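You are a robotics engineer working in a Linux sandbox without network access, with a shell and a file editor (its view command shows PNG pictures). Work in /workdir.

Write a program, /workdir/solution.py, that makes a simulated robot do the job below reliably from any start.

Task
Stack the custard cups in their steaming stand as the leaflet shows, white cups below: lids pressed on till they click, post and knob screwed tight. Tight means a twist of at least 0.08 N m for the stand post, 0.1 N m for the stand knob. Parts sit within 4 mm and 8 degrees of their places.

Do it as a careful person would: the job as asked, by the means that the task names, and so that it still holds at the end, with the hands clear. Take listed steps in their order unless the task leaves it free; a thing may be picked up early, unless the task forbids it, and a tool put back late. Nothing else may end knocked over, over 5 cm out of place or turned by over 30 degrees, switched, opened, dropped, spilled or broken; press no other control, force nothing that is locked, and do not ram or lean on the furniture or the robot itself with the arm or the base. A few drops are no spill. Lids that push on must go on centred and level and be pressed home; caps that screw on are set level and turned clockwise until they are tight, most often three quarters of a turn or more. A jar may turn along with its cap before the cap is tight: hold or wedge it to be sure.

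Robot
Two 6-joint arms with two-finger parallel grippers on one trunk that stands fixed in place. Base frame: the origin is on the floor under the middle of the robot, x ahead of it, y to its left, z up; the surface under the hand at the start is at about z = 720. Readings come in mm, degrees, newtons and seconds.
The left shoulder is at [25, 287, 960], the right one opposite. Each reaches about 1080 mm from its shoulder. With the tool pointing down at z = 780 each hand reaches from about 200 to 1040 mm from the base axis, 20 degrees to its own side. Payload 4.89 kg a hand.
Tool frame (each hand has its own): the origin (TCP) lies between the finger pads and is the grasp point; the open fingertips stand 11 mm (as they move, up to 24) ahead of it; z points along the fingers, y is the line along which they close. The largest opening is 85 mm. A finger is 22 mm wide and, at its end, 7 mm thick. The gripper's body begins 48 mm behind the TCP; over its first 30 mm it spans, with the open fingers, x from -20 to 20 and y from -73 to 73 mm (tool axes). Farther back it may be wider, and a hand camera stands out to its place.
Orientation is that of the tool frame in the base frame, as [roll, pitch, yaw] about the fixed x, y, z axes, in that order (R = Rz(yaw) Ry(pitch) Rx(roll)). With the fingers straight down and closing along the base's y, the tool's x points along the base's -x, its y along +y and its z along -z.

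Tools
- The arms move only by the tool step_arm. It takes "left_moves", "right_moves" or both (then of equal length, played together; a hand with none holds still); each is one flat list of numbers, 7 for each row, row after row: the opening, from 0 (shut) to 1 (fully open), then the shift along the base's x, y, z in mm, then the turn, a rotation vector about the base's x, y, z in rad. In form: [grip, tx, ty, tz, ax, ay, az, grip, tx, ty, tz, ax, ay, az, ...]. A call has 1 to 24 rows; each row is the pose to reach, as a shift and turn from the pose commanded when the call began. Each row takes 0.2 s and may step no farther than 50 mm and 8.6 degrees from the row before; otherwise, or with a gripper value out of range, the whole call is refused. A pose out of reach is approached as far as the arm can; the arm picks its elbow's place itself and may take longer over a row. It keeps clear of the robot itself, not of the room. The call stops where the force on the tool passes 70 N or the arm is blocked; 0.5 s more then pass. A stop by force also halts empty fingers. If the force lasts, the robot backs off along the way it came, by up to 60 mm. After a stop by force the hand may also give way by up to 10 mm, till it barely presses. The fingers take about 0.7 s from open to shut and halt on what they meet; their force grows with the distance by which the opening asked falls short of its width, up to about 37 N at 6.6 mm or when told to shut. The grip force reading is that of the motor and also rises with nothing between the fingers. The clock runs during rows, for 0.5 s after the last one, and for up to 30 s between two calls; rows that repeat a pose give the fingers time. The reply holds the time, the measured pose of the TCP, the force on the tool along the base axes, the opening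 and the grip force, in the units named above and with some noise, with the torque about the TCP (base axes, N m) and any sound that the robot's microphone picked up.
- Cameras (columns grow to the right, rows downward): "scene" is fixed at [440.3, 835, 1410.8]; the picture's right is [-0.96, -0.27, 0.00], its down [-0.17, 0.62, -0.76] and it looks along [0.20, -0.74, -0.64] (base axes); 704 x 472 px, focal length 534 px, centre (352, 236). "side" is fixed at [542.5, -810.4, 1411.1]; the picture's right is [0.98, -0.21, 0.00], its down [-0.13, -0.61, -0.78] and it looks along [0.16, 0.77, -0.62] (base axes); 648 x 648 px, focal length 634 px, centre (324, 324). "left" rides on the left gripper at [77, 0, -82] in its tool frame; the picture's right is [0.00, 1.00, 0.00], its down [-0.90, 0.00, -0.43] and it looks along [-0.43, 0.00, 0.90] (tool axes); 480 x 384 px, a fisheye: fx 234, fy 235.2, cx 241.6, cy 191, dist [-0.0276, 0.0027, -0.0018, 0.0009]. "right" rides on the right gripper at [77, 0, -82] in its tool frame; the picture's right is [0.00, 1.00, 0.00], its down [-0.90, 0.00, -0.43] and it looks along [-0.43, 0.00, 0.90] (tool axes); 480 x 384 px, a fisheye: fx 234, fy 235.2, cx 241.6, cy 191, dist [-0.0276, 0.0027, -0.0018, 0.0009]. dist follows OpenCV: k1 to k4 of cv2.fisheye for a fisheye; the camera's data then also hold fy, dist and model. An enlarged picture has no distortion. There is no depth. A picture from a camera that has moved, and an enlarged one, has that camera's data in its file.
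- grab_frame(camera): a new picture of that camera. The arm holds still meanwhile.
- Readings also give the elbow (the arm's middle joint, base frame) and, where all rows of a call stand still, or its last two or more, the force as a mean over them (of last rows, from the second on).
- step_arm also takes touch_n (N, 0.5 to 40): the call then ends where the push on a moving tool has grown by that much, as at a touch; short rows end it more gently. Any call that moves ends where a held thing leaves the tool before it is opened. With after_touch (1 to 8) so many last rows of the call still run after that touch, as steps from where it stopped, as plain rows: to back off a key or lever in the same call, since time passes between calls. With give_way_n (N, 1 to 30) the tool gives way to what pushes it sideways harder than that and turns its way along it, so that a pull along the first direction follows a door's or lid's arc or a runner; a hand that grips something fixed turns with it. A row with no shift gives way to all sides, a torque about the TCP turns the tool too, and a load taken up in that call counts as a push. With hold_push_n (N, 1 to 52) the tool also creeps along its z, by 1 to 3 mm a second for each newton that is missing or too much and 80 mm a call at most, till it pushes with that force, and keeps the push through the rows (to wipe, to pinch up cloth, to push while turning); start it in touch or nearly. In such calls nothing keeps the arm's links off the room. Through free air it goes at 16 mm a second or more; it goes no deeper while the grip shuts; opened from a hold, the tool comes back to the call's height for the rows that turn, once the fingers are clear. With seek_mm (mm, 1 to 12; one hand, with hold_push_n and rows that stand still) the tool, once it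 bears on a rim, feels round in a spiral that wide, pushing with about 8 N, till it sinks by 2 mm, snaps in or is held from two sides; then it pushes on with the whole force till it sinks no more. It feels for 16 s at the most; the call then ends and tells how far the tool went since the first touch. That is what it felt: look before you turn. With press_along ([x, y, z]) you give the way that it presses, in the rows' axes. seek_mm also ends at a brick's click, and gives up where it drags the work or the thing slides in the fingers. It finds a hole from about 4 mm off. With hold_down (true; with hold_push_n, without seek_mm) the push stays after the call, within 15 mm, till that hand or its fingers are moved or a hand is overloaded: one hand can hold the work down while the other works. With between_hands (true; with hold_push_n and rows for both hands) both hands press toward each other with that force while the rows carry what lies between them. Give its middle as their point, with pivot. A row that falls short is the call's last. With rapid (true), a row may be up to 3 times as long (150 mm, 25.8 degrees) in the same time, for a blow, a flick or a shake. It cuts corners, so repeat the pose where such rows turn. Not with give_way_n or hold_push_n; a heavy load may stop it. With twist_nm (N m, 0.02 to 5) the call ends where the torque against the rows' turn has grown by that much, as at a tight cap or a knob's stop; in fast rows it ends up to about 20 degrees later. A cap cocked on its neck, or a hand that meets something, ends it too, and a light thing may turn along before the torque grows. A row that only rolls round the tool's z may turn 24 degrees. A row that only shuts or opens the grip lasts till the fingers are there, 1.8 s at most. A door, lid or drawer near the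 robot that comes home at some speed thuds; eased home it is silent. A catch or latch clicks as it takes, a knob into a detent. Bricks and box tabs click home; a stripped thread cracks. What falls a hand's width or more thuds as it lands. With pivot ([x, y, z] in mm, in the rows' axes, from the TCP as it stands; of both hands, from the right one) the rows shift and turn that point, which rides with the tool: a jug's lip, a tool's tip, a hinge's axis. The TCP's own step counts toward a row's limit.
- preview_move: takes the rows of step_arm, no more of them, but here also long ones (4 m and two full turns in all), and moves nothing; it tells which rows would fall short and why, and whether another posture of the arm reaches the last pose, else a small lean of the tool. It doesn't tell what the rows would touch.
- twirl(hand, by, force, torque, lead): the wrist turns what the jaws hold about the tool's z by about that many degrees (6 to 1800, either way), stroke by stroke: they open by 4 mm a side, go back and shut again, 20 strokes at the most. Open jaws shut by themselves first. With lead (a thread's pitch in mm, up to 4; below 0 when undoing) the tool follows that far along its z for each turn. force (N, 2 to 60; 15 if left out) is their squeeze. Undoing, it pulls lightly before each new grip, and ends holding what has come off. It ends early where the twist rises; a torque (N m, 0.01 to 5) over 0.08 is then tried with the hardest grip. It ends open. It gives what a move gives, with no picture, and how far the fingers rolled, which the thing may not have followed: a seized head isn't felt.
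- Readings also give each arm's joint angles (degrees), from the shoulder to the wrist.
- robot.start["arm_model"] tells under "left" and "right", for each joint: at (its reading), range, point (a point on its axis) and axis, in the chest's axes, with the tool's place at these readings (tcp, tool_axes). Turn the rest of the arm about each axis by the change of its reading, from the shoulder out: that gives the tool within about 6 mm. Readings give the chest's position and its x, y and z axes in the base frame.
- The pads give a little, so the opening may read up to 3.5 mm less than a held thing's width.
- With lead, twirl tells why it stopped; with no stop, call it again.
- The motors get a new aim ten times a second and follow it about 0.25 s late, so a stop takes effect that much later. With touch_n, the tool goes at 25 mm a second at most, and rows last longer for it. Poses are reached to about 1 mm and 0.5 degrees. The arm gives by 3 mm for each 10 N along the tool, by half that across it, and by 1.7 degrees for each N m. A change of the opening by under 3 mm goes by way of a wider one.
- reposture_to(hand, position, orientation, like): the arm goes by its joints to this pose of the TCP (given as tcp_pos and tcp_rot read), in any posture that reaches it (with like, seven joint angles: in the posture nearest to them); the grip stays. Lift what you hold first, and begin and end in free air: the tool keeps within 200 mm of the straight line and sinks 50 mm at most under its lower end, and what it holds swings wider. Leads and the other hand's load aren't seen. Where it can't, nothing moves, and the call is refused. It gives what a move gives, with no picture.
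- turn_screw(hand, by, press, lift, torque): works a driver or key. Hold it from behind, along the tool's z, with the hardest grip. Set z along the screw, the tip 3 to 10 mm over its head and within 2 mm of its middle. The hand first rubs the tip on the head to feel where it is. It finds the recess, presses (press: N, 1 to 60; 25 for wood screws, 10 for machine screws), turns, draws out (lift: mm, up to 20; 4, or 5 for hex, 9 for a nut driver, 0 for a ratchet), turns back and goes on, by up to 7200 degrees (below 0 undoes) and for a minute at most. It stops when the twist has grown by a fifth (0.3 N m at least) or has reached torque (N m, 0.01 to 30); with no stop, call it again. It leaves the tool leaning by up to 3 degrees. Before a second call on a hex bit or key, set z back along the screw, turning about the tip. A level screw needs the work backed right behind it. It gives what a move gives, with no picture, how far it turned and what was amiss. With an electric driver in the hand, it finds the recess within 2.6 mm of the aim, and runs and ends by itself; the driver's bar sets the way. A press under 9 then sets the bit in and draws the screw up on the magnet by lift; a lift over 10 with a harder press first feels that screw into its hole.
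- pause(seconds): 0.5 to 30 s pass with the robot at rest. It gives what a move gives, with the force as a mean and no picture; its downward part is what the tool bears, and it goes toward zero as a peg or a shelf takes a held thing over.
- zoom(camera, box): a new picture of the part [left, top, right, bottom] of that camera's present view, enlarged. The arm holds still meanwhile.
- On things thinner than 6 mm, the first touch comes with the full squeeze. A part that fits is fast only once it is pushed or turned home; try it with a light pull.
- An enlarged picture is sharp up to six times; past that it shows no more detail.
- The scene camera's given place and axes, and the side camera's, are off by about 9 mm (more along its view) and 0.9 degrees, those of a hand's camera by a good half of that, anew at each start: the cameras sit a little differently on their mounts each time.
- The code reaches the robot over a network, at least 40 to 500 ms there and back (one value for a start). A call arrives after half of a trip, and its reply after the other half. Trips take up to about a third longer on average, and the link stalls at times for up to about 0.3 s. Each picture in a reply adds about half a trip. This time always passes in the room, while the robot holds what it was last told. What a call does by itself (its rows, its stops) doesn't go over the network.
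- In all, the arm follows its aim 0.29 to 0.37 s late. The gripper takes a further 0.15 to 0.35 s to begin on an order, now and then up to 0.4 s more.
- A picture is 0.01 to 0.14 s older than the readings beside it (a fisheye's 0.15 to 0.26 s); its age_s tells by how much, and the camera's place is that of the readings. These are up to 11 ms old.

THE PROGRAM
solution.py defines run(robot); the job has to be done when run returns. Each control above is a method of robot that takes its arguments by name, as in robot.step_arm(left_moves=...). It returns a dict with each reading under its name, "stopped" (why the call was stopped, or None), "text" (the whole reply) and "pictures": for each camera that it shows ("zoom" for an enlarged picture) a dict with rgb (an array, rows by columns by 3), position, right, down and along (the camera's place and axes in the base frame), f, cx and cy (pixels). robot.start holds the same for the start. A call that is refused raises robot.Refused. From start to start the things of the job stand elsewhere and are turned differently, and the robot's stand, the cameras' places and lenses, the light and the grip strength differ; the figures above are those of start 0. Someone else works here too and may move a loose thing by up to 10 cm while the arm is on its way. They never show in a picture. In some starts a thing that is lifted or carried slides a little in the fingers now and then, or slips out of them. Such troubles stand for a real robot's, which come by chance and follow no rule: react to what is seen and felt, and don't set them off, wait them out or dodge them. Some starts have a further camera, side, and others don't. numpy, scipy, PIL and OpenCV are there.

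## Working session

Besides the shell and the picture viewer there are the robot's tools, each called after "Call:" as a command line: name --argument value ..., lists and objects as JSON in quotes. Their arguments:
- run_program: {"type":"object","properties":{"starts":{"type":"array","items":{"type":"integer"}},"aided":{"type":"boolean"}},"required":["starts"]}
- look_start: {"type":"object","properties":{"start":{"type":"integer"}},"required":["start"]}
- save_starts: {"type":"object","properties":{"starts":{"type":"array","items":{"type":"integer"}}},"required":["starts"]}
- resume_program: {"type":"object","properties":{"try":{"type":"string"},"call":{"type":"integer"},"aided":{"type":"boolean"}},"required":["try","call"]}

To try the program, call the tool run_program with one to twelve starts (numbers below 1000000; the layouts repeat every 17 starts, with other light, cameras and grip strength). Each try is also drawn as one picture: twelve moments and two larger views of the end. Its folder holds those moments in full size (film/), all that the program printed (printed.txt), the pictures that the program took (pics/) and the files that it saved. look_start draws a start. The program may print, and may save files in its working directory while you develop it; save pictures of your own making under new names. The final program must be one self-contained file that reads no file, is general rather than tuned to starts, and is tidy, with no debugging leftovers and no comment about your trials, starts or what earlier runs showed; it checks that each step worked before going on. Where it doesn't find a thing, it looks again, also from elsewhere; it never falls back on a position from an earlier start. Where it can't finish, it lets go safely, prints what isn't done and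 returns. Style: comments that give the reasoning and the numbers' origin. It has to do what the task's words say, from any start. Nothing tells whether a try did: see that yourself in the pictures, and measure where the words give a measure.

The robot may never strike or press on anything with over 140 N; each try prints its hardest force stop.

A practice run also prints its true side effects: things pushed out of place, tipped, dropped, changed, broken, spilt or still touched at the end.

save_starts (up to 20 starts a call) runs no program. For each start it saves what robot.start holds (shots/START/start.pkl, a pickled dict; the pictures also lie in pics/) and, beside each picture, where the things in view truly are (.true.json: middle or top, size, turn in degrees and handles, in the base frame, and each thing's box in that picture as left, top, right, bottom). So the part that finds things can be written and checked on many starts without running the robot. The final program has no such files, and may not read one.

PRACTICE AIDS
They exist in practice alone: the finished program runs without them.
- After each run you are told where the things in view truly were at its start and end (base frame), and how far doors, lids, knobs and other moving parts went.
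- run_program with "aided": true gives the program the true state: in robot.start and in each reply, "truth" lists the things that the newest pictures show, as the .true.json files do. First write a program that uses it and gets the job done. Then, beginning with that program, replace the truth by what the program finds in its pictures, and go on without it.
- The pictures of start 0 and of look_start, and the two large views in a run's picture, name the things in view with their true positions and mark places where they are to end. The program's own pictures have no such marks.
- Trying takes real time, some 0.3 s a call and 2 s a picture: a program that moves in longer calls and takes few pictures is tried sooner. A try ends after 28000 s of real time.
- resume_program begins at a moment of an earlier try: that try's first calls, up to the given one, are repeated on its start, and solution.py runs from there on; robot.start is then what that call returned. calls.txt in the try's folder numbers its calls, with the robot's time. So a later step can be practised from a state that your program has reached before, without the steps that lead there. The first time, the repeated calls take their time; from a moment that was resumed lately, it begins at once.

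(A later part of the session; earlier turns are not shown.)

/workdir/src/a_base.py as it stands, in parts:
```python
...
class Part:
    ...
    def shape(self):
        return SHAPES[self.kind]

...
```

```bash
cd /workdir && cat src/c_view.py src/d_fit.py src/e_find.py
```

```text
# ------------------------------------------------------------------ pictures

def project(lens, points):
    """Pixels of points given in the camera's frame."""
    x, y, z = np.moveaxis(points, -1, 0)
    if lens.get("model") == "fisheye":
        radius = np.maximum(np.hypot(x, y), 1e-9)
        angle = np.arctan2(radius, z)
        scale = angle * np.polyval([*lens["dist"][::-1], 1], angle ** 2) / radius
    else:
        scale = 1 / np.maximum(z, 1e-3)
    return np.stack([lens["cx"] + lens["f"] * x * scale,
                     lens["cy"] + lens.get("fy", lens["f"]) * y * scale], -1)


def sample(image, pixels):
    pixels = np.clip(pixels, -10, 5000).astype(np.float32)
    return cv2.remap(image, pixels[..., 0], pixels[..., 1], cv2.INTER_LINEAR,
                     borderMode=cv2.BORDER_REPLICATE)


class View:
    """A picture with the pose it was taken from."""

    def __init__(self, picture, arm=None):
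        self.lens, self.arm = picture, arm
        if arm:
            self.tool, self.opening = arm.pose, arm.opening

    @cached_property
    def rgb(self):
        return self.lens["rgb"].astype(np.float32) / 255

    @cached_property
    def lab(self):
        """Colour counts for more than lightness here, in which shadows and gleams differ."""
        return cv2.cvtColor(self.rgb, cv2.COLOR_RGB2Lab) * np.float32([1, 1.5, 1.5])

    @property
    def pose(self):
        if self.arm:
            return self.tool @ self.arm.mount
        axes = [self.lens[name] for name in ("right", "down", "along")]
        return pose(self.lens["position"], np.transpose(axes))

    def blurred(self, sigma):
        return cv2.GaussianBlur(self.lab, (0, 0), sigma)

    @property
    def eye(self):
        return self.pose[:3, 3]

    def pixels(self, points):
        camera = self.pose
        return project(self.lens, (points - camera[:3, 3]) @ camera[:3, :3])

    def holds(self, pixels):
        (height, width, _), x, y = self.lens["rgb"].shape, pixels[..., 0], pixels[..., 1]
        return (x > 2) & (x < width - 3) & (y > 2) & (y < height - 3)

    def frames(self, points):
        return self.holds(self.pixels(points))

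    def shows(self, points, parts=()):
        """Which points are in the picture and hidden by neither the hand nor a part."""
        shown = self.frames(points)
        if self.arm:
            ends = apply(inverse(self.tool), points)
            eye = self.arm.mount[:3, 3]
            for low, high in hand_boxes(self.opening)[:9]:
                with np.errstate(divide="ignore", invalid="ignore"):
                    a, b = (low - 1 - eye) / (ends - eye), (high + 1 - eye) / (ends - eye)
                enter, leave = np.minimum(a, b).max(-1), np.maximum(a, b).min(-1)
                shown &= (enter > leave) | (enter > 1) | (leave < 0)
        sights = unit(points - self.eye)
        for part in parts:
            toward = part.middle - self.eye
            size = math.hypot(part.shape.radius, part.shape.height / 2)
            if (sights @ toward).max() ** 2 < toward @ toward - size ** 2:
                continue    # no line of sight comes near it
            back = inverse(part.pose)
            ends = apply(back, points)
            rays = apply(back, self.eye[None]) - ends
            rise = np.where(abs(rays[:, 2]) < 1e-6, 1e-6, rays[:, 2])
            for x, y, z0, r0, z1, r1 in part.shape.solids:
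                # A ray is deepest in a cone where it passes the axis, or at an end face.
                a, b = (z0 + 0.1 - ends[:, 2]) / rise, (z1 - 0.1 - ends[:, 2]) / rise
                first, last = np.maximum(np.minimum(a, b), 0), np.minimum(np.maximum(a, b), 1)
                offset = ends[:, :2] - (x, y)
                nearest = -(offset * rays[:, :2]).sum(1) / ((rays[:, :2] ** 2).sum(1) + 1e-9)
                for share in (first, last, np.clip(nearest, first, last)):
                    radius = r0 + (r1 - r0) * (ends[:, 2] + share * rise - z0) / (z1 - z0)
                    gap = np.linalg.norm(offset + share[:, None] * rays[:, :2], axis=1) - radius
                    shown &= (first > last) | (gap > -0.15)
        return shown

    def hsv(self, points):
        """Median hue (degrees), saturation and value at these points."""
        colour = np.median(sample(self.rgb, self.pixels(points)[None])[0], axis=0)
        return cv2.cvtColor(colour[None, None], cv2.COLOR_RGB2HSV)[0, 0]


# ---------------------------------------------------------- fitting outlines

def outline(part, eye):
    """Points on the edges that the part may show from there, and the edges' directions."""
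    shape, eye = part.shape, apply(inverse(part.pose), eye[None])[0]
    points, tangents = [], []
    for rim in shape.rims + shape.backs:
        spokes = circle(1, 14 + int(rim[3]))
        if rim in shape.backs:
            spokes = spokes[spokes @ (eye - rim[:3]) < rim[3]]
        points.append(spokes * rim[3] + rim[:3])
        tangents.append(np.cross(Z, spokes))
    for x, y, z0, r0, z1, r1 in shape.walls:
        level = eye[:2] - (x, y)
        cosine = (r0 + (r1 - r0) * (eye[2] - z0) / (z1 - z0)) / (np.linalg.norm(level) + 1e-9)
        if abs(cosine) < 1:
            grazing = bearing(level) + np.array([-1, 1]) * math.degrees(math.acos(cosine))
            shares = np.linspace(0.1, 0.9, 4 + int((z1 - z0) / 4))
            for spoke in turn(Z, grazing) @ X:
                low, high = spoke * r0 + (x, y, z0), spoke * r1 + (x, y, z1)
                points.append(low + np.outer(shares, high - low))
                tangents.append(np.tile(unit(high - low), (len(shares), 1)))
    return apply(part.pose, np.vstack(points)), np.vstack(tangents) @ part.pose[:3, :3].T


def shown_outline(parts, view, others=()):
    points, tangents = map(np.vstack, zip(*(outline(part, view.eye) for part in parts)))
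    shown = view.shows(points, {*parts, *others})
    return points[shown], tangents[shown]


HALF = 40           # samples of an edge profile to either side of the outline
MATCH = 0.22        # least match of an outline that counts as a sighting
FINE = (1, 0.3)     # two rounds of fitting are enough when little is unknown


def edge_profiles(view, pixels, normals, step):
    """How edge-like the picture is along each normal, sampled every `step` pixels.

    The response saturates, so that a gleam weighs no more than a faint rim, and
    its local mean is taken off, so that texture earns nothing.
    """
    blur, width = max(0.9, 0.8 * step), 1.5 * max(step, 1)
    along = pixels[:, None] + normals[:, None] * step * np.arange(-HALF - 1, HALF + 2)[:, None]
    beside = width * normals[:, None, ::-1] * (1, -1)
    image = view.blurred(blur)
    left, middle, right = (sample(image, along + side * beside) for side in (-1, 0, 1))
    mean = (left + middle + right) / 3
    slope = (np.linalg.norm(mean[:, 2:] - mean[:, :-2], axis=2) / (2 * step)
             - np.linalg.norm(right - left, axis=2)[:, 1:-1] / (4 * width)).clip(0) * blur
    response = slope / (slope + 2)
    return response - 0.7 * gaussian_filter1d(response, 4 * blur / step, axis=1)


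def fit(parts, views, spread, frame=None, others=(), scales=(1, 0.35, 0.12)):
    """Move the parts as one body to where their outline lies best on the pictures' edges.

    `spread` bounds the shifts along and turns about the axes of `frame`.  For small
    moves each outline point slides along its normal in proportion, so thousands of
    moves can be scored by look-up; that finds the true match among the many
    near-by edges.  Returns the match: about 0.4 if true, under 0.2 by chance.
    """
    random = np.random.default_rng(0)
    frame = pose(parts[0].middle) if frame is None else frame
    spread, gone, quality = np.array(spread, float), np.zeros(6), 0.0

    def motion(change):
        rotation = Rotation.from_rotvec(np.radians(change[3:])).as_matrix()
        return frame @ pose(change[:3], rotation) @ inverse(frame)

    for scale in scales:
        slides, tables = [], []
        for view in views:
            points, tangents = shown_outline(parts, view, others)
            if len(points) < 12:
                continue
            pixels = view.pixels(points)
            normals = unit(view.pixels(points + 0.1 * tangents) - pixels)[:, ::-1] * (1, -1)
            slide = np.stack([((view.pixels(apply(motion(change), points)) - pixels) * normals)
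                              .sum(1) for change in np.diag(spread * scale / 100)]) * 100
            step = max(0.5, 1.3 * np.percentile(np.linalg.norm(slide, axis=0), 90) / HALF)
            slides.append(slide / step)
            tables.append(edge_profiles(view, pixels, normals, step))
        if not slides:
            return 0.0
        slide, table = np.hstack(slides).astype(np.float32), np.vstack(tables)
        rows = np.arange(len(table), dtype=np.float32)
        moves = random.uniform(-1, 1, (1500, 6)) * (spread > 0)
        moves[0] = 0
        for slack, noise in ((5, 0.15), (3, 0.08), (3, 0.04), (1, 0.02), (1, 0.01), (1, 0)):
            columns = moves.astype(np.float32) @ slide + HALF
            match = cv2.remap(maximum_filter1d(table, slack, axis=1), columns,
                              np.broadcast_to(rows, columns.shape), cv2.INTER_LINEAR).mean(1)
            # A slight pull to the start holds what the pictures leave open.
            order = np.argsort(0.01 * ((gone + scale * moves) ** 2).sum(1) - match)
            best, quality = moves[order[:20]], float(match[order[0]])
            scatter = noise * random.standard_normal((300, 6)) * (spread > 0)
            moves = np.vstack([best, np.repeat(best, 15, axis=0) + scatter])
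        gone += scale * best[0]
        change = motion(best[0] * spread * scale)
        frame = shifted(frame, (change @ frame - frame)[:3, 3])
        for part in parts:
            part.pose = change @ part.pose
    for part in parts:
        part.quality = quality
    return quality


def hand_eye(views, lid):
    """Correct the camera's place on the hand from views of one lid; returns the misfit.

    Seen from several sides, the lid can stay in one spot only with the true mount.
    """
    arm = views[0].arm
    for spread in ((14, 14, 14, 12, 12, 0), (3, 3, 3, 1, 1, 0)):
        sightings, axes = [], []
        for view in views:
            seen = Part("lid", lid.pose)
            if fit([seen], [view], spread) < MATCH:
                return math.inf
            sightings.append((inverse(view.pose) @ (*seen.middle, 1))[:3])
            axes.append(seen.pose[:3, 2])
        lid.pose = pose(lid.pose[:3, 3], upright(np.median(axes, axis=0)))
        rays = unit(np.array(sightings))

        def mount(unknowns):
            twist = Rotation.from_rotvec(unknowns[3:6], degrees=True)
            return MOUNT @ pose(unknowns[:3], twist.as_matrix())

        def misfits(unknowns):
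            cameras = np.array([view.tool for view in views]) @ mount(unknowns)
            errors = (inverse(cameras) @ (*unknowns[6:], 1))[:, :3] - sightings
            # Distance, judged by size, is five times less sure than direction.
            return errors - 0.8 * rays * (errors * rays).sum(1, keepdims=True)

        # The task puts the mount within about 5 mm and half a degree; a sighting is good to 0.12 mm.
        prior = 0.12 / np.repeat((5, 0.5), 3)
        result = least_squares(
            lambda unknowns: np.r_[misfits(unknowns).ravel(), prior * unknowns[:6]],
            np.r_[np.zeros(6), lid.middle], loss="soft_l1", f_scale=0.3).x
        arm.mount, lid.pose = mount(result), shifted(lid.pose, result[6:] - lid.middle)
    return np.linalg.norm(misfits(result), axis=1).max()


# ------------------------------------------------------------- finding parts

CELL = 2.0      # mm per cell of the table maps
CELLS = np.stack(np.meshgrid(np.arange(170, 1170, CELL), np.arange(-700, 836, CELL)), -1)
KIT = {"tier": ["", ""], "foot": ["pierced"], "cover": [""], "lid": ["yellow", "teal"] * 3,
       "cup": ["white", "brown"] * 3, "post": [""], "knob": [""]}


def level_map(view, height):
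    """The picture laid out on a level plane, and where it covers that plane."""
    coarse = np.dstack([CELLS[::4, ::4] + 1.5 * CELL, np.full(CELLS[::4, ::4].shape[:2], height)])
    pixels = cv2.resize(view.pixels(coarse).astype(np.float32), None, fx=4, fy=4)
    shown = view.shows(coarse.reshape(-1, 3)).reshape(coarse.shape[:2])
    return sample(view.blurred(0.7), pixels), shown.repeat(4, 0).repeat(4, 1)


def edge_map(view, height):
    """Edges on a level plane as complex numbers: twice their angle, strength up to 1."""
    image, covered = level_map(view, height)
    across, down = cv2.Sobel(image, -1, 1, 0, scale=1 / 8), cv2.Sobel(image, -1, 0, 1, scale=1 / 8)
    channels = np.ones(3, np.float32)
    doubled = (across ** 2 - down ** 2) @ channels + 2j * ((across * down) @ channels)
    return doubled * (covered / (abs(doubled) + 4))


def ring_kernel(radius):
    reach = int(radius / CELL) + 3
    rows, columns = np.mgrid[-reach:reach + 1, -reach:reach + 1] * CELL
    weights = np.exp(-((np.hypot(rows, columns) - radius) / CELL) ** 2)
    return np.complex64(weights / weights.sum() * np.exp(-2j * np.arctan2(rows, columns)))


def likeness(view, kind):
    """For each cell, how much it looks as if a part of this kind stood there."""
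    shape = SHAPES[kind]
    if kind == "knob":      # it may lie any way round, but it is dark and has no colour
        image, _ = level_map(view, BOARD + 18)
        paleness = cv2.blur(np.log(image[..., 0] + np.hypot(image[..., 1], image[..., 2]) + 10), (9, 9))
        around = [np.roll(paleness, step, (0, 1)) for step in np.int32(circle(32 / CELL, 8)[:, :2])]
        return np.sort(around, axis=0)[2] - paleness
    if kind == "post":      # its two sides run straight away from the camera
        across = unit(CELLS - view.eye[:2])[..., ::-1] * (-1, 1)
        heights = np.linspace(10, shape.height - 20, 6)
        edges = sum(edge_map(view, BOARD + z) for z in heights) / len(heights)
        sides = np.float32((edges * (across @ (1, -1j)) ** 2).real)
        return np.minimum(*(sample(sides, (CELLS + side * across - CELLS[0, 0]) / CELL)
                            for side in (-shape.radius, shape.radius)))
    rims = [rim for rim in shape.backs or shape.rims if rim[:2] == (0, 0)]
    return sum(fftconvolve(edge_map(view, BOARD + z), ring_kernel(radius), "same").real
               for _, _, z, radius in rims) / len(rims)


def likely_spots(views, kind):
    """Places on the table that look like this kind of part, the best first."""
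    total, covers = 0, 0.5
    for view in views:
        covered = minimum_filter(level_map(view, BOARD + SHAPES[kind].height / 2)[1], 15,
                                 mode="constant")
        total += maximum_filter(likeness(view, kind), 3) * covered
        covers += covered
    score = cv2.GaussianBlur(total / covers, (0, 0), 1)
    peaks = (score == maximum_filter(score, 21)) & (score > 0.02)
    return CELLS[peaks][np.argsort(-score[peaks])]


def locate(part, views, reach, others=(), anew=False):
    """Fit a loose part within `reach` of where it is thought to be; returns the match.

    With `anew` the way it lies is taken as unknown too.
    """
    # Small parts may rest on the board's 8 mm edge, and so lean by up to 20 degrees.
    lean = {"cup": 16, "lid": 14, "knob": 18, "cover": 6, "tier": 4}.get(part.kind, 1)
    spin = {"tier": 11, "knob": 18}.get(part.kind, 0)
    spread = np.array([reach, reach, min(reach, 7), lean, lean, spin])
    others = [other for other in others if other is not part]
    if anew:
        turns = [np.eye(3)]
        if part.kind == "tier":
            turns = turn(Z, np.arange(0, 120, 20))
        elif part.kind == "knob":
            turns += list(turn(Z, np.arange(0, 360, 36)) @ turn(Y, 90))
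        elif part.kind in ("cup", "lid"):
            turns += list(turn(circle(1, 4), np.array(14)))
        trials = [Part(part.kind, pose(part.middle - rotation[:, 2] * part.shape.height / 2,
                                       rotation)) for rotation in turns]
        part.pose = max(trials, key=lambda trial: fit([trial], views, spread, others=others,
                                                      scales=FINE)).pose
        spread = spread / 2
    return fit([part], views, spread, others=others)


def ground_part(part, views, others):
    """Use that a loose part rests either flat on the board or table, or leans on both."""
    others = [other for other in others if other is not part]
    level = min((BOARD, TABLE), key=lambda height: abs(part.pose[2, 3] - height))
    if tilt(part.pose) < 3 and abs(part.pose[2, 3] - level) < 3:
        part.pose = pose((*part.pose[:2, 3], level), turn(Z, bearing(part.pose[:3, 0])))
        fit([part], views, (3, 3, 0, 0, 0, 2 * (part.kind == "tier")), others=others, scales=FINE)


def finish_of(part, views):
    """What the part's top looks like; a cup is told by its custard."""
    views = [view for view in views if view.frames(part.middle)]
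    if not views:
        return "unseen"
    if part.kind == "foot":     # its plate is pierced all over, so lightness jumps round a circle
        ring = apply(part.pose, circle(60, 300) + (0, 0, 14))
        jumps = [np.median(abs(np.diff(sample(view.lab, view.pixels(ring)[None])[0, :, 0])))
                 for view in views]
        return "pierced" if max(jumps) > 1 else "plain"
    if part.kind not in ("lid", "cup"):
        return ""
    points = apply(part.pose, circle(10, 12) + (0, 0, min(part.shape.height, 35)))
    hue, saturation, _ = np.median([view.hsv(points) for view in views], axis=0)
    if 140 < hue < 220 and saturation > 0.35:
        return "teal"
    if 35 < hue < 75:           # the lids' saturation is over 0.65, vanilla's under 0.52
        return "yellow" if saturation > 0.58 else "white"
    return "brown"


def overlap(a, b):
    return apart(pose(a.middle), pose(b.middle)) < a.shape.radius + b.shape.radius - 10


def leaflet_gap(points, foot):
    """Distance to the space kept free for the leaflet, which leans back behind the foot.

    It is 480 wide and 280 high, and starts where the board ends, 95 behind the foot's axis.
    """
    x, y, z = np.moveaxis(points - (*foot.pose[:2, 3], TABLE), -1, 0)
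    return np.maximum.reduce([0.88 * (95 + 0.53 * z - x), abs(y) - 270, z - 290])


def find_parts(views, known):
    """The parts of the kit that the pictures show, other than the known ones.

    The most telling shapes go first, since each part found rules out a place.
    """
    found = list(known)

    def wanted(trial):
        # The leaflet's drawings look like parts.
        if any(overlap(trial, part) or part.kind == "foot" and leaflet_gap(trial.middle, part) < 0
               for part in found):
            return False
        trial.finish = finish_of(trial, views)
        return KIT[trial.kind].count(trial.finish) > sum(part.name == trial.name for part in found)

    for kind in KIT:
        missing = len(KIT[kind]) - sum(part.kind == kind for part in found)
        if not missing:
            continue
        trials = (Part(kind, pose((*spot, BOARD))) for spot in likely_spots(views, kind))
        trials = list(islice(filter(wanted, trials), missing + 2))
        for trial in trials:
            # Until they are calibrated the two hands' cameras disagree, so each fit uses one.
            showing = [view for view in views if view.frames(trial.middle)]
            arm = min(showing, key=lambda view: apart(view.pose, trial.pose)).arm
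            locate(trial, [view for view in showing if view.arm is arm], 8, found, kind == "tier")
        # From afar the knob's outline tells less than its darkness, so it keeps that order.
        if kind != "knob":
            trials = sorted((trial for trial in trials if trial.quality > MATCH),
                            key=lambda trial: -trial.quality)
        for trial in trials:
            if wanted(trial):
                found.append(trial)
    return found[len(known):]
```

```bash
cd /workdir && cat src/f_plan.py; cat dev/load.py dev/mont.py
```

```text
# ------------------------------------------------------------------ planning

SPINS = np.arange(0, 360, 10)
SLACK = 16      # how much wider than a part the fingers open
ROOM = 3        # least gap between the hand and a part it is not to touch


def grasps(shape, lean, spins=SPINS):
    """Tool poses in a part's frame that hold it at this lean, one for each spin."""
    tool = pointing((0, 0, shape.grip), lean=lean)
    tool = shifted(tool, tool[:3, 2] * (shape.bite - tip_depth(shape.width)))
    # A leaning pad's corner must come no lower than the tip of an upright one.
    corner = shape.bite * -tool[2, 2] + 11 * abs(tool[2, 0])
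    return pose(rotation=turn(Z, spins)) @ shifted(tool, Z * max(0, corner - shape.bite))


def both_ways(leans):
    return sorted({*leans, *(-lean for lean in leans)}, key=abs)


@dataclass
class Plan:
    cost: float
    arm: Arm
    lean: float
    spin: float


class Table:
    """What stands on the table, and where a hand has room among it."""

    def __init__(self, arms):
        self.arms = arms
        self.loose = []     # parts still to be stacked
        self.stack = []     # the foot and what sits on it, in order
        self.level = []     # spots known to lie on the board

    @property
    def parts(self):
        return self.stack + self.loose

    def gaps(self, points, without=None):
        """For each set of points, the least distance to a part, the leaflet or the robot."""
        gaps = np.maximum(points[..., 0] - 165, points[..., 2] - 800)   # the robot's own stand
        if self.stack:
            gaps = np.minimum(gaps, leaflet_gap(points, self.stack[0]))
        low, high = points.reshape(-1, 3).min(0) - 80, points.reshape(-1, 3).max(0) + 80
        for part in self.parts:
            for x, y, radius, top in part.columns() if part is not without else ():
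                if top > low[2] and (abs(np.clip((x, y), low[:2], high[:2]) - (x, y)) < radius).all():
                    level = np.hypot(points[..., 0] - x, points[..., 1] - y) - radius
                    gaps = np.minimum(gaps, np.maximum(level, points[..., 2] - top))
        return gaps.min(-1)

    def ground(self, points, part):
        """Height of the ground under points near a part, which may lie off the board."""
        if part is None or part.bottom > BOARD - 3 or not self.level:
            return BOARD
        spot = part.middle[:2]
        toward = unit(np.clip(spot, np.min(self.level, 0), np.max(self.level, 0)) - spot)
        return np.where((points[..., :2] - spot) @ toward > part.shape.radius - 3, BOARD, TABLE)

    def room(self, arm, poses, opening, part=None):
        """The gap that the hand and wrist have at each pose while they work on `part`."""
        points, wrist = apply(poses, hand_points(opening)), arm.posture(poses)[2]
        ground = self.ground(points, part)
        if part is not None:    # a part that lies lower than expected shows that the ground does
            ground = np.minimum(ground, np.maximum(part.bottom, ground - 1.5))
        gaps = np.minimum(self.gaps(points, part), self.gaps(wrist) - 60)   # wrist joints' radius
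        clear = ((points[..., 2] - ground).min(-1) > 0) & (wrist[..., 2].min(-1) > BOARD + 80)
        return np.where(clear, gaps, -1)

    def costs(self, arm, poses, part, rise):
        """How awkward it is to hold the part at each pose, and to go up from it by `rise`."""
        spare, roll, _ = arm.posture(poses)
        usable = arm.reaches(poses) & arm.reaches(shifted(poses, Z * rise))
        result = np.full(len(poses), np.inf)
        if usable.any():
            gaps = self.room(arm, poses[usable], part.shape.width + SLACK, part)
            result[usable] = np.where(gaps > ROOM, 12 - gaps.clip(max=12), np.inf)
        return result + abs(roll) / 60 + (40 - spare.clip(max=40)) / 10

    def plan(self, part, goal, rise):
        """The best arm and grasp to take a part straight to its goal, or None."""
        plans = []
        for arm in self.arms:
            for lean in both_ways(part.shape.leans):
                holds = grasps(part.shape, lean)
                taking = self.costs(arm, part.pose @ holds, part, part.shape.height + 15)
                if taking.min() < np.inf:
                    # Round parts may land turned any way, a tier by thirds of a turn.
                    ways = len(SPINS) // 3 if part.kind == "tier" else 1
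                    setting = self.costs(arm, goal @ holds, part, rise).reshape(-1, ways).min(0)
                    total = taking + np.resize(setting, len(SPINS)) + min(abs(lean), 50) / 6
                    plans.append(Plan(total.min(), arm, lean, SPINS[total.argmin()]))
        return min((plan for plan in plans if plan.cost < np.inf),
                   key=lambda plan: plan.cost, default=None)

    def free_spots(self, part):
        """Clear places on the board, those about equally near both arms first."""
        outline = cv2.convexHull(np.float32(self.level))
        spots = np.array([(x, y, BOARD) for x, y in CELLS[::15, ::15].reshape(-1, 2)
                          if cv2.pointPolygonTest(outline, (x, y), True) > 30])
        spots = spots[self.gaps(spots[:, None], part) > part.shape.radius + 20]
        return sorted(spots, key=lambda spot: max(math.dist(spot, arm.base) for arm in self.arms))

    def relay(self, part, goal, rise):
        """A free place from which the part can be taken on, with the plan to bring it there."""
        spots = self.free_spots(part)[:40:3]
        for spot in spots:
            plan, first = self.plan(part, pose(spot), 40), part.pose
            part.pose = pose(spot)
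            onward = plan and self.plan(part, goal, rise)
            part.pose = first
            if onward:
                return pose(spot), plan
        raise Setback(f"no arm can bring the {part.name} to its place")

    def landing(self, arm, goal, rise):
        """The goal, spun about its axis so that the hand can best set its load there."""
        spins = SPINS[::len(SPINS) // 3] if arm.load.kind == "tier" else SPINS
        goals = goal @ pose(rotation=turn(Z, spins))
        costs = self.costs(arm, goals @ inverse(arm.hold), arm.load, rise)
        if costs.min() == np.inf:
            raise Setback(f"the {arm.load.name} cannot be set down as it is held")
        return spins[costs.argmin()]

    def lookout(self, arm, hover, parts):
        """A pose at or near `hover` from which the load hides little of these parts."""
        view, load, options = View(arm.lens, arm), Part(arm.load.kind, hover), []
        for offset in np.vstack([np.zeros(3), *(circle(r, 8) + Z * 30 for r in (70, 140, 200))]):
            view.tool = shifted(hover, offset)
            load.pose = view.tool @ arm.hold
            cloud = np.vstack([apply(view.tool, hand_points(arm.grip)), apply(load.pose, load.hull())])
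            if not options or arm.reaches(view.tool) and self.gaps(cloud, arm.load) > 15:
                seen = len(shown_outline(parts, view, [load, *self.stack])[0])
                options.append((seen / (1 + np.linalg.norm(offset) / 120), view.tool))
        return max(options, key=lambda option: option[0])[1]

    def route(self, arm, goal):
        """Waypoints to the goal: the lowest way that keeps hand and load clear of everything."""
        cloud = hand_points(arm.grip)
        if arm.load:
            cloud = np.vstack([cloud, apply(arm.hold, arm.load.hull())])

        def gap(poses):
            points = apply(np.array(poses), cloud)
            return min(self.gaps(points, arm.load).min(), points[..., 2].min() - BOARD)

        needed = min(gap([arm.pose, goal]) - 1, 20)
        for lift, margin in product((0, 35, 70, 120, 180, 250), (REACH_MARGIN, 60, 160)):
            height = max(arm.pose[2, 3], goal[2, 3]) + lift
            way = [arm.drawn_in(shifted(end, Z * (height - end[2, 3])), margin)
                   for end in (arm.pose, goal)] + [goal]
            way = [end for end, last in zip(way, [arm.pose] + way) if not np.allclose(end, last)]
            rows = arm.rows(way, 15)
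            if (arm.posture(np.array(rows))[0][2:] > 0).all() and gap(rows) >= needed:
                return way
        raise Setback(f"the {arm.side} hand has no clear way")
import sys,os,glob,pickle,json,time,types
os.environ["OPENBLAS_NUM_THREADS"]="1"
import numpy as np, cv2; cv2.setNumThreads(1)
np.set_printoptions(precision=2,suppress=True,linewidth=200)
src=''.join(open(f).read() for f in sorted(glob.glob('/workdir/src/[a-z]_*.py')))
open('/tmp/sol_now.py','w').write(src)
exec(compile(src,'/tmp/sol_now.py','exec'),globals())
class FakeArm:
    def __init__(s,side): s.side=side; s.mount=MOUNT
def loadrun(r):
    L=pickle.load(open(f'/workdir/runs/{r}/log.pkl','rb')); arms={s:FakeArm(s) for s in ('left','right')}; out=[]
    for l in L:
        a=arms[l['side']]; a.pose=l['tool']; a.opening=l['opening']; v=View(l['pic'],a); v.tag=l['tag']; out.append(v)
    return arms,out
def truth(n):
    T={}
    n=n%17; best=None
    for f in glob.glob(f'/workdir/shots/{n}/pics/*.true.json'):
        for t in json.load(open(f))['things']: T[(t['name'],tuple(t['centre']))]=t
    return list(T.values())
def draw(view,parts,others=(),k=2,col=(255,0,255)):
    im=cv2.resize(view.lens['rgb'][:,:,::-1],None,fx=k,fy=k,interpolation=cv2.INTER_CUBIC)
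    for p in parts:
        P,_=shown_outline([p],view,others)
        for u in view.pixels(P): cv2.circle(im,(int((u[0]*k+(k-1)/2)*16),int((u[1]*k+(k-1)/2)*16)),16,col,-1,cv2.LINE_AA,4)
    return im
RUNS=['006_start6','007_start2']+[f'008_start{n}' for n in (4,7,9,12,13,17,20,27,31,33)]
import sys, cv2, numpy as np
# usage: mont.py out cols size files...
out,cols,size=sys.argv[1],int(sys.argv[2]),int(sys.argv[3]); ims=[]
for f in sys.argv[4:]:
    im=cv2.imread(f); s=size/max(im.shape[:2]); im=cv2.resize(im,None,fx=s,fy=s,interpolation=cv2.INTER_AREA if s<1 else cv2.INTER_CUBIC)
    cv2.putText(im,f.split('/')[-1][:14],(3,14),0,0.45,(0,0,255),1); ims.append(im)
h=max(i.shape[0] for i in ims); w=max(i.shape[1] for i in ims)
ims=[cv2.copyMakeBorder(i,0,h-i.shape[0],0,w-i.shape[1],0) for i in ims]
while len(ims)%cols: ims.append(np.zeros_like(ims[0]))
cv2.imwrite(out,np.vstack([np.hstack(ims[i:i+cols]) for i in range(0,len(ims),cols)]))
```

Call:
run_program --starts '[1]'

```text
start 1: the program ran to its end; ended at 130 s after 52 calls; force stops 0; side effects: none; picture: runs/009_start1/film.png
truly, at the start (base frame, mm): stand foot middle [828.0, 140.0, 742.0], turned -90.0 degrees; cup tier middle [833.0, 348.0, 756.0], turned -90.0 degrees; vanilla custard cup middle [687.0, 288.0, 749.0], turned 113.0 degrees; vanilla custard cup middle [690.0, 213.0, 749.0], turned -90.0 degrees; vanilla custard cup middle [690.0, 121.0, 749.0], turned -90.0 degrees; cup tier middle [848.0, -59.0, 756.0], turned 5.0 degrees; chocolate custard cup middle [690.0, -1.0, 749.0], turned -90.0 degrees; chocolate custard cup middle [690.0, -93.0, 749.0], turned -90.0 degrees; chocolate custard cup middle [614.0, -270.0, 749.0], turned -120.0 degrees; drip cover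 middle [660.0, 475.0, 737.0], turned -90.0 degrees; stand post middle [868.0, -230.0, 799.0], turned -90.0 degrees; cup lid middle [606.0, 305.0, 734.0], turned -90.0 degrees; cup lid middle [606.0, 213.0, 734.0], turned -90.0 degrees; cup lid middle [601.0, 87.0, 734.0], turned -112.0 degrees; cup lid middle [752.0, -243.0, 734.0], turned 98.0 degrees; cup lid middle [605.0, -55.0, 734.0], turned 105.0 degrees
truly, at the end (base frame, mm): stand foot middle [828.0, 140.0, 742.0], turned -90.0 degrees; cup tier middle [833.0, 348.0, 756.0], turned -90.0 degrees; vanilla custard cup middle [687.0, 288.0, 749.0], turned 113.0 degrees; vanilla custard cup middle [690.0, 213.0, 749.0], turned -90.0 degrees; vanilla custard cup middle [690.0, 121.0, 749.0], turned -90.0 degrees; cup tier middle [848.0, -59.0, 756.0], turned 5.0 degrees; chocolate custard cup middle [690.0, -1.0, 749.0], turned -90.0 degrees; chocolate custard cup middle [690.0, -93.0, 749.0], turned -90.0 degrees; chocolate custard cup middle [614.0, -270.0, 749.0], turned -120.0 degrees; drip cover middle [660.0, 475.0, 737.0], turned -90.0 degrees; stand post middle [844.0, -188.0, 799.0], turned -84.0 degrees; cup lid middle [606.0, 305.0, 734.0], turned -90.0 degrees; cup lid middle [606.0, 213.0, 734.0], turned -90.0 degrees; cup lid middle [601.0, 87.0, 734.0], turned -112.0 degrees; cup lid middle [752.0, -243.0, 734.0], turned 98.0 degrees; cup lid middle [605.0, -55.0, 734.0], turned 105.0 degrees
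FAILED [52, 130.0] Setback('the right arm was stopped: stopped in row 13 (right hand): the held thing left the tool; the commanded pose is now the measured one')
stacked 1 cpu 30
```

```bash
cd /workdir && ls runs/009_start1 && cut -c1-260 runs/009_start1/trace.txt | head -120
```

```text
calls.txt
film
film.png
pics
printed.txt
solution.py
state_0040.pkl
trace.txt
v0013.jpg
v0013.pkl
v0015.jpg
v0015.pkl
v0017.jpg
v0017.pkl
v0019.jpg
v0019.pkl
v0022.jpg
v0022.pkl
v0024.jpg
v0024.pkl
v0029.jpg
v0029.pkl
v0031.jpg
v0031.pkl
v0033.jpg
v0033.pkl
v0035.jpg
v0035.pkl
v0038.jpg
v0038.pkl
v0040.jpg
v0040.pkl
v0042.jpg
v0042.pkl
v0044.jpg
v0044.pkl
   1    3.0     step_arm l 11r g85  [ 498.5  559.5 1080.4] F [ 0.2 -0.6 -0.8] T [0.0, -0.01, -0.02] o 85.2 0.0  {"left joints allow a turn about the tool's z of": [140.0, -210.0]}
   2    5.9     step_arm r 10r g85  [ 500.1 -560.5 1080.2] F [ 0.  -0.2  0.4] T [0.01, 0.01, 0.0] o 85.0 0.0  {"right joints allow a turn about the tool's z of": [210.0, -140.0]}
   2    5.9 > survey
   3   14.5     step_arm r 13r g85  [ 710.3 -233.4 1058.2] F [ 0.2  0.5 -0.8] T [-0.05, 0.01, 0.04] o 85.0 0.1  {"right joints allow a turn about the tool's z of": [170.0, -180.0]}
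   5   17.7     step_arm r 10r g85  [ 712.    27.7 1060.3] F [-0.4 -0.1  0.2] T [-0.02, 0.02, 0.0] o 85.0 0.1  {"right joints allow a turn about the tool's z of": [150.0, -200.0]}
   7   22.2     step_arm r 17r g85  [ 497.5 -564.  1081. ] F [-0.5 -0.1 -0.1] T [-0.01, 0.02, -0.01] o 85.0 0.2  {"right joints allow a turn about the tool's z of": [210.0, -140.0]}
   8   25.5     step_arm l 12r g85  [ 712.7  285.7 1060.7] F [ 0.   0.6 -0.7] T [-0.01, 0.04, -0.04] o 85.2 0.0  {"left joints allow a turn about the tool's z of": [170.0, -170.0]}
  10   28.6     step_arm l 10r g85  [ 711.   545.3 1059.6] F [-1.2 -0.3 -0.4] T [0.01, -0.01, 0.0] o 85.2 0.1  {"left joints allow a turn about the tool's z of": [150.0, -200.0]}
  11   28.6 < survey [pierced foot@[827.9 138.6 732.3]t0.2y-0.0q0.38,tier@[847.6 -60.7 732. ]t0.9y35.4q0.37,tier@[837.6 340.8 727.9]t0.9y61.5q0.32,cover@[664.4 466.4 724.9]t1.1y-0.0q0.32,yellow lid@[599.4  85.6 728.4]t2.2y0.0q0.49,yellow lid@[611.4 296.3 726.9
  11   28.6 > calibrate left
  12   50.4     step_arm l 18r g85  [656.9 178.7 934.1] F [ 0.3 -0.2 -0.3] T [0.0, 0.01, -0.01] o 85.2 0.0  {"left joints allow a turn about the tool's z of": [150.0, -190.0]}
  14   54.2     step_arm l 13r g85  [559.6 111.2 832.5] F [0.1 0.4 0. ] T [0.02, -0.02, -0.01] o 85.2 0.1  {"left joints allow a turn about the tool's z of": [160.0, -190.0]}
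  16   58.4     step_arm l 15r g85  [623.6  99.7 838.8] F [ 0.1  0.1 -0.1] T [-0.03, 0.01, 0.0] o 85.2 0.0  {"left joints allow a turn about the tool's z of": [220.0, -130.0]}
  18   61.0     step_arm l 7r g85  [600.1  86.8 805.1] F [ 0.3 -0.3 -0.3] T [-0.01, 0.0, 0.01] o 85.2 0.0  {"left joints allow a turn about the tool's z of": [220.0, -120.0]}
  20   64.4     step_arm l 11r g85  [599.   85.2 803.1] F [-0.2  0.5 -0.6] T [-0.02, 0.01, 0.0] o 85.2 0.1  {"left joints allow a turn about the tool's z of": [150.0, -190.0]}
  21   67.3     step_arm l 11r g85  [599.6  84.1 802.9] F [0.1 0.  0.1] T [0.03, -0.02, 0.02] o 85.2 0.1  {"left joints allow a turn about the tool's z of": [90.0, -250.0]}
  23   70.5     step_arm l 10r g85  [518.4  95.2 862.9] F [-0.5  0.   0. ] T [0.03, 0.02, 0.0] o 85.2 0.0  {"left joints allow a turn about the tool's z of": [100.0, -250.0]}
  24   70.5       fit 1 1 lid@[601.5  78.7 725.6]t1.6y0.0q0.37 d [ 2.1 -6.9 -2.7]
  24   70.5       fit 1 1 lid@[602.   79.7 727.5]t0.2y-0.1q0.40 d [ 2.6 -5.9 -0.8]
  24   70.5       fit 1 1 lid@[606.4  83.7 725.9]t2.5y-0.1q0.42 d [ 7.  -1.9 -2.5]
  24   70.5       fit 1 1 lid@[606.9  84.2 726.2]t1.1y0.0q0.40 d [ 7.6 -1.4 -2.2]
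  24   70.5       fit 1 1 lid@[595.   84.5 726.1]t1.6y0.0q0.39 d [-4.3 -1.1 -2.3]
  24   70.5       fit 1 1 lid@[598.   81.3 720.2]t10.6y0.2q0.37 d [-1.4 -4.4 -8.1]
  24   70.5       fit 1 1 lid@[600.9  86.3 727.6]t0.6y-0.0q0.37 d [-0.1 -0.6 -0.9]
  24   70.5       fit 1 1 lid@[601.1  86.8 728.1]t0.5y0.0q0.39 d [ 0.2 -0.1 -0.4]
  24   70.5       fit 1 1 lid@[600.6  87.  729. ]t0.5y0.0q0.42 d [-0.3  0.1  0.5]
  24   70.5       fit 1 1 lid@[601.4  87.  728. ]t0.4y0.0q0.40 d [ 0.5  0.1 -0.5]
  24   70.5       fit 1 1 lid@[600.7  86.9 728. ]t0.6y0.0q0.38 d [-0.2  0.  -0.4]
  24   70.5       fit 1 1 lid@[601.   88.2 727.7]t0.6y0.0q0.39 d [ 0.   1.3 -0.8]
  24   70.5 < calibrate [ 2.9  5.2 -3.3]
  24   70.5 > calibrate right
  25   74.8     step_arm l 11r g85  [ 514.2  203.9 1080.3] F [ 0.4  0.2 -0.3] T [-0.03, -0.01, -0.02] o 85.2 0.1  {"left joints allow a turn about the tool's z of": [110.0, -240.0]}
  26   77.8     step_arm l 11r g85  [ 502.3  560.5 1080.7] F [-0.1  0.3 -0.1] T [-0.02, -0.02, 0.0] o 85.2 0.1  {"left joints allow a turn about the tool's z of": [140.0, -210.0]}
  27   80.8     step_arm r 11r g85  [ 574.6 -154.8 1078.4] F [-0.2 -0.5 -0.5] T [-0.02, -0.01, -0.02] o 85.0 0.0  {"right joints allow a turn about the tool's z of": [180.0, -170.0]}
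  28   83.8     step_arm r 11r g85  [590.  -72.3 938.7] F [-0.1 -0.1  0. ] T [0.0, 0.02, 0.02] o 85.0 0.0  {"right joints allow a turn about the tool's z of": [170.0, -170.0]}
  30   87.6     step_arm r 13r g85  [ 590.8 -193.4  838.1] F [ 0.1 -0.1  0.2] T [-0.01, -0.01, 0.02] o 85.0 0.0  {"right joints allow a turn about the tool's z of": [190.0, -160.0]}
  32   91.9     step_arm r 15r g85  [ 631.4 -147.2  845.2] F [0. 0. 0.] T [0.01, -0.03, -0.01] o 85.0 0.1  {"right joints allow a turn about the tool's z of": [240.0, -100.0]}
  34   94.4     step_arm r 7r g85  [ 631.  -174.5  807.4] F [ 0.3  0.1 -0.5] T [0.0, 0.02, 0.02] o 85.0 0.1  {"right joints allow a turn about the tool's z of": [250.0, -90.0]}
  36   97.7     step_arm r 11r g85  [ 632.8 -174.8  810.4] F [ 0.2  0.1 -0.5] T [-0.03, -0.01, 0.01] o 85.0 0.2  {"right joints allow a turn about the tool's z of": [180.0, -160.0]}
  37  100.7     step_arm r 11r g85  [ 633.5 -175.7  809.8] F [ 0.2 -0.  -0.2] T [0.0, -0.02, 0.0] o 85.0 0.0  {"right joints allow a turn about the tool's z of": [120.0, -220.0]}
  39  103.9     step_arm r 10r g85  [ 577.7 -234.5  867.6] F [ 0.1 -0.4 -0.1] T [-0.02, 0.01, 0.01] o 85.0 0.0  {"right joints allow a turn about the tool's z of": [120.0, -220.0]}
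  40  103.9       fit 1 1 lid@[ 634.4 -173.3  734.8]t0.1y-0.0q0.42 d [2.2 1.6 1.4]
  40  103.9       fit 1 1 lid@[ 631.8 -173.8  734.1]t0.1y-0.0q0.42 d [-0.3  1.1  0.7]
  40  103.9       fit 1 1 lid@[ 634.5 -169.8  735.2]t0.7y-0.0q0.42 d [2.4 5.1 1.8]
  40  103.9       fit 1 1 lid@[ 634.6 -171.6  735.2]t1.6y0.0q0.44 d [2.5 3.4 1.9]
  40  103.9       fit 1 1 lid@[ 632.5 -172.9  735.2]t0.6y-0.0q0.43 d [0.4 2.1 1.8]
  40  103.9       fit 1 1 lid@[ 632.2 -172.8  735.1]t0.7y-0.0q0.41 d [0.  2.2 1.8]
  40  103.9       fit 1 1 lid@[ 633.3 -171.9  728.1]t0.2y0.0q0.42 d [ 0.1 -0.1 -0.2]
  40  103.9       fit 1 1 lid@[ 633.4 -171.6  728.1]t0.2y0.0q0.42 d [ 0.2  0.1 -0.2]
  40  103.9       fit 1 1 lid@[ 633.2 -171.8  728.9]t0.3y0.0q0.42 d [ 0.  -0.1  0.6]
  40  103.9       fit 1 1 lid@[ 633.2 -171.8  728.5]t0.1y-0.0q0.44 d [ 0.  -0.1  0.1]
  40  103.9       fit 1 1 lid@[ 633.2 -171.8  728.3]t0.1y0.0q0.43 d [-0. -0. -0.]
  40  103.9       fit 1 1 lid@[ 633.2 -171.7  728.4]t0.1y-0.0q0.41 d [0.  0.1 0. ]
  40  103.9 < calibrate [0.4 1.1 7. ]
  40  103.9 > chart
  40  103.9 < chart [pierced foot@[827.9 140.1 728. ]t0.0y0.0q0.41,tier@[847.6 -59.9 728.5]t0.9y35.3q0.38,tier@[832.2 347.2 729.2]t0.6y59.9q0.33,cover@[660.2 474.7 727.4]t1.6y-0.0q0.34,yellow lid@[601.7  86.8 730.8]t9.5y-0.0q0.44,yellow lid@[606.9 304.  726.1]
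  40  103.9 > draw_foot_near
  40  103.9 > stack_next
  40  103.9 > take [post@[ 867.1 -230.1  729.6]t0.1y-0.0q0.42] [827.9 140.1 744.5] 36.50
  40  103.9 > close_in post@[ 867.1 -230.1  729.6]t0.1y-0.0q0.42 plan(right,20,0,3.4)
  41  111.5     step_arm r 15r g32  [ 863.8 -228.9  959.9] F [-0.2  0.5  0.2] T [-0.04, 0.04, -0.01] o 31.6 0.1  {"right joints allow a turn about the tool's z of": [170.0, -180.0]}
  42  111.5       fit 1 1 post@[ 868.9 -229.5  726.9]t0.4y-0.0q0.39 d [-0.3  0.1  0.4]
  43  113.9     step_arm r 5r g32  [ 866.3 -229.7  904.8] F [ 0.4 -0.6 -0.2] T [-0.01, 0.01, 0.0] o 31.6 0.0  {"right joints allow a turn about the tool's z of": [170.0, -180.0]}
  44  113.9       fit 1 1 post@[ 868.9 -229.8  727.1]t0.3y-0.0q0.39 d [-0.  -0.3  0.2]
  44  113.9       fit 1 2 post@[ 868.6 -229.7  727.4]t0.3y-0.0q0.38 d [-0.3 -0.2  0.4]
  44  113.9       fit 1 2 post@[ 868.3 -229.5  728. ]t0.0y-0.0q0.37 d [-0.3  0.1  0. ]
  45  115.8     step_arm r 2r g32  [ 865.6 -230.5  899.4] F [-0.4 -0.2 -0.3] T [-0.03, 0.0, 0.0] o 31.6 0.0  {"right joints allow a turn about the tool's z of": [170.0, -180.0]}
  46  117.0     step_arm r 2r g32  [ 863.5 -229.2  899.6] F [-0.9 -0.2 -0.4] T [0.03, -0.01, 0.01] o 31.6 0.0  {"right joints allow a turn about the tool's z of": [170.0, -180.0]}
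  47  118.2     step_arm r 2r g32  [ 865.1 -230.1  898.4] F [-0.7  0.6 -0.2] T [0.04, 0.01, -0.01] o 31.6 0.1  {"right joints allow a turn about the tool's z of": [170.0, -180.0]}
  48  119.4     step_arm r 2r g32  [ 864.9 -228.5  898.6] F [-0.1 -0.6 -1. ] T [0.03, -0.04, -0.01] o 31.6 0.1  {"right joints allow a turn about the tool's z of": [170.0, -180.0]}
  49  122.4     step_arm r 5r g32 {'touch_n': 4} [ 864.8 -231.4  849.8] F [0.3 0.9 0.1] T [0.01, -0.02, 0.02] o 31.6 0.1  {"right joints allow a turn about the tool's z of": [170.0, -180.0]}
  49  122.4 < close_in True
  49  122.4 > grip right post@[ 868.3 -229.5  728. ]t0.0y-0.0q0.37
  50  124.6     step_arm r 4r g8  [ 864.9 -231.4  850. ] F [-0.   0.2  0.1] T [0.03, -0.02, 0.02] o 16.0 23.4  {"right joints allow a turn about the tool's z of": [170.0, -180.0]}
  51  126.4     step_arm r 5r g8  [ 864.4 -230.   879.6] F [ 0.3 -0.6 -1.6] T [0.02, -0.01, -0.01] o 16.0 22.9  {"right joints allow a turn about the tool's z of": [170.0, -180.0]}
  51  126.4 < take right
  52  130.0     step_arm r 13r g8  [788.4 -73.8 924.5] F [ 0.1 -0.4 -0.1] T [-0.05, -0.03, -0.02] o 7.3 0.0 stopped in row 13 (right hand): the held thing left the tool; the commanded pose is now the measured one {"right joints allow a turn about the tool's z 
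  52  130.0 Traceback (most recent call last):
  File "solution.py", line 1396, in run
    try: _run0(_Spy(robot))
         ~~~~~^^^^^^^^^^^^^
  File "solution.py", line 1328, in run
    Job(robot).work()
    ~~~~~~~~~~~~~~~^^
  File "solution.py", line 1321, in work
    self.stack_next()
    ~~~~~~~~~~~~~~~^^
  File "solution.py", line 1362, in g
    _log('>', name, *map(_short, a)); r = f(self, *a, **k)
                                          ~^^^^^^^^^^^^^^^
  File "solution.py", line 1262, in stack_next
    self.travel(arm, self.table.lookout(arm, hover, self.stack))
    ~~~~~~~~~~~^^^^^^^^^^^^^^^^^^^^^^^^^^^^^^^^^^^^^^^^^^^^^^^^^
  File "solution.py", line 997, in travel
    arm.go(*self.table.route(arm, goal), stride=30 if arm.load else 45, **options)
    ~~~~~~^^^^^^^^^^^^^^^^^^^^^^^^^^^^^^^^^^^^^^^^^^^^^^^^^^^^^^^^^^^^^^^^^^^^^^^^
  File "solution.py", line 361, in go
    raise Setback(f"the {self.side} arm was stopped: {stopped}")
<run_path>.Setback: the right arm was stopped: stopped in row 13 (right hand): the held thing left the tool; the commanded pose is now the measured one
```

View /workdir/runs/009_start1/film.png

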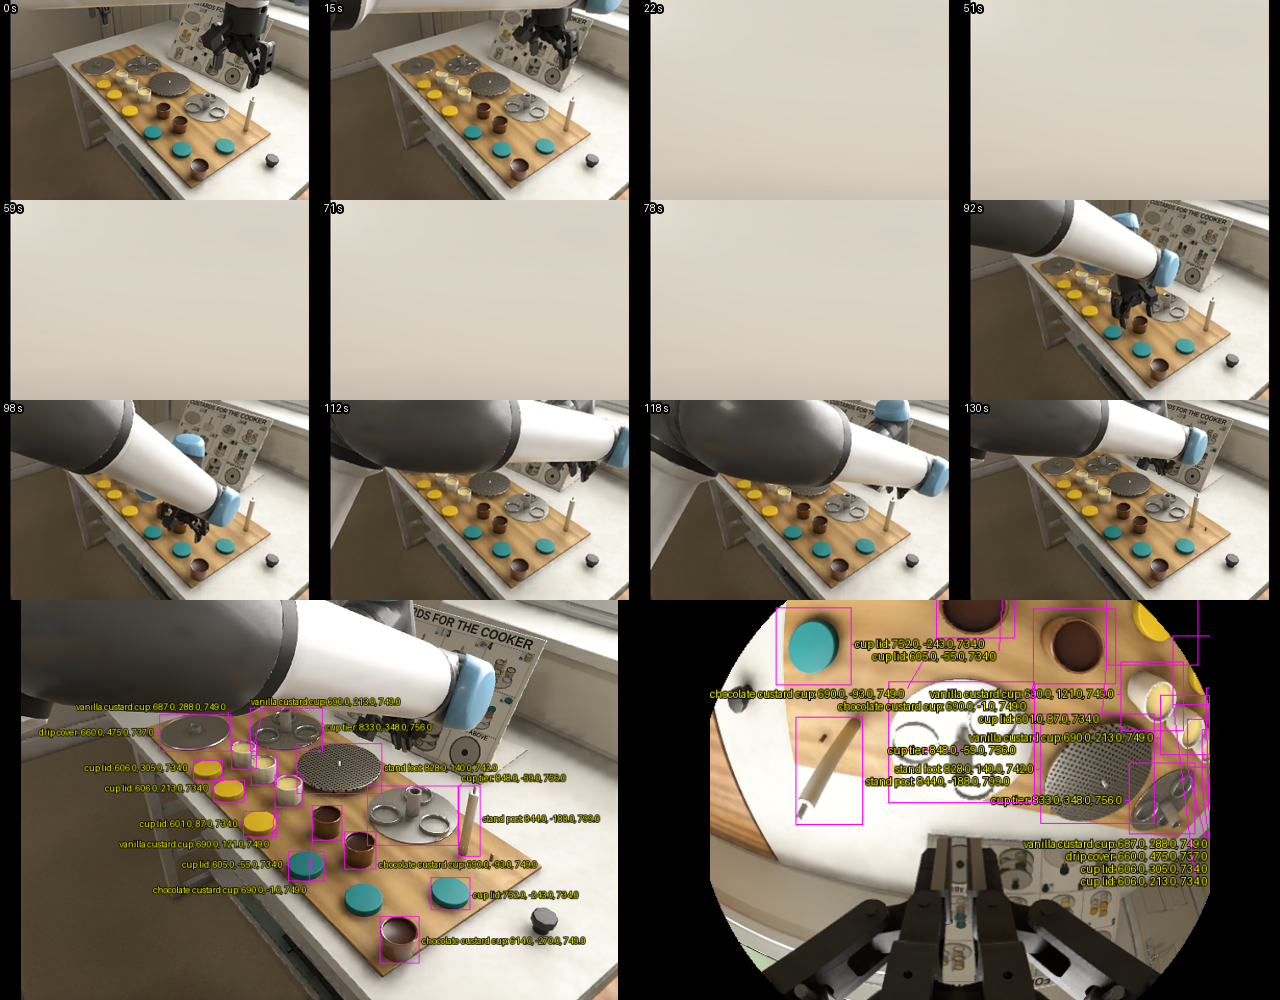

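```bash
cd /workdir && ls runs/009_start1/film runs/009_start1/pics | head -60; cat runs/009_start1/printed.txt; tail -5 runs/009_start1/calls.txt | cut -c1-900; grep -n "slip\|slide" -ri runs/009_start1/calls.txt | head
```

```text
runs/009_start1/film:
00_0s.png
01_15s.png
02_22s.png
03_51s.png
04_59s.png
05_71s.png
06_78s.png
07_92s.png
08_98s.png
09_112s.png
10_118s.png
11_130s.png

runs/009_start1/pics:
000_left.json
000_left.png
000_right.json
000_right.png
000_scene.json
000_scene.png
000_side.json
000_side.png
006_zoom.json
006_zoom.png
008_zoom.json
008_zoom.png
012_zoom.json
012_zoom.png
015_zoom.json
015_zoom.png
018_zoom.json
018_zoom.png
020_zoom.json
020_zoom.png
023_zoom.json
023_zoom.png
025_zoom.json
025_zoom.png
029_zoom.json
029_zoom.png
032_zoom.json
032_zoom.png
039_zoom.json
039_zoom.png
041_zoom.json
041_zoom.png
044_zoom.json
044_zoom.png
046_zoom.json
046_zoom.png
050_zoom.json
050_zoom.png
053_zoom.json
053_zoom.png
056_zoom.json
056_zoom.png
058_zoom.json
058_zoom.png
FAILED [52, 130.0] Setback('the right arm was stopped: stopped in row 13 (right hand): the held thing left the tool; the commanded pose is now the measured one')
stacked 1 cpu 30
48 119.4 s step_arm
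49 122.4 s step_arm
50 124.6 s step_arm
51 126.4 s step_arm
52 130.0 s step_arm
```

```bash
cd /workdir && python -c "
import cv2
a=cv2.imread('runs/009_start1/film/10_118s.png'); b=cv2.imread('runs/009_start1/film/11_130s.png'); print(a.shape)
h,w=a.shape[:2]
import numpy as np
c=np.hstack([x[int(.3*h):int(.85*h),int(.6*w):] for x in (a,b)])
c=cv2.resize(c,None,fx=2,fy=2,interpolation=cv2.INTER_CUBIC)
v=cv2.imread('runs/009_start1/v0044.jpg'); s=c.shape[0]/v.shape[0]; v=cv2.resize(v,None,fx=s,fy=s)
cv2.imwrite('/tmp/a.png',np.hstack([c,v]))
"
```

```text
(400, 640, 3)
```

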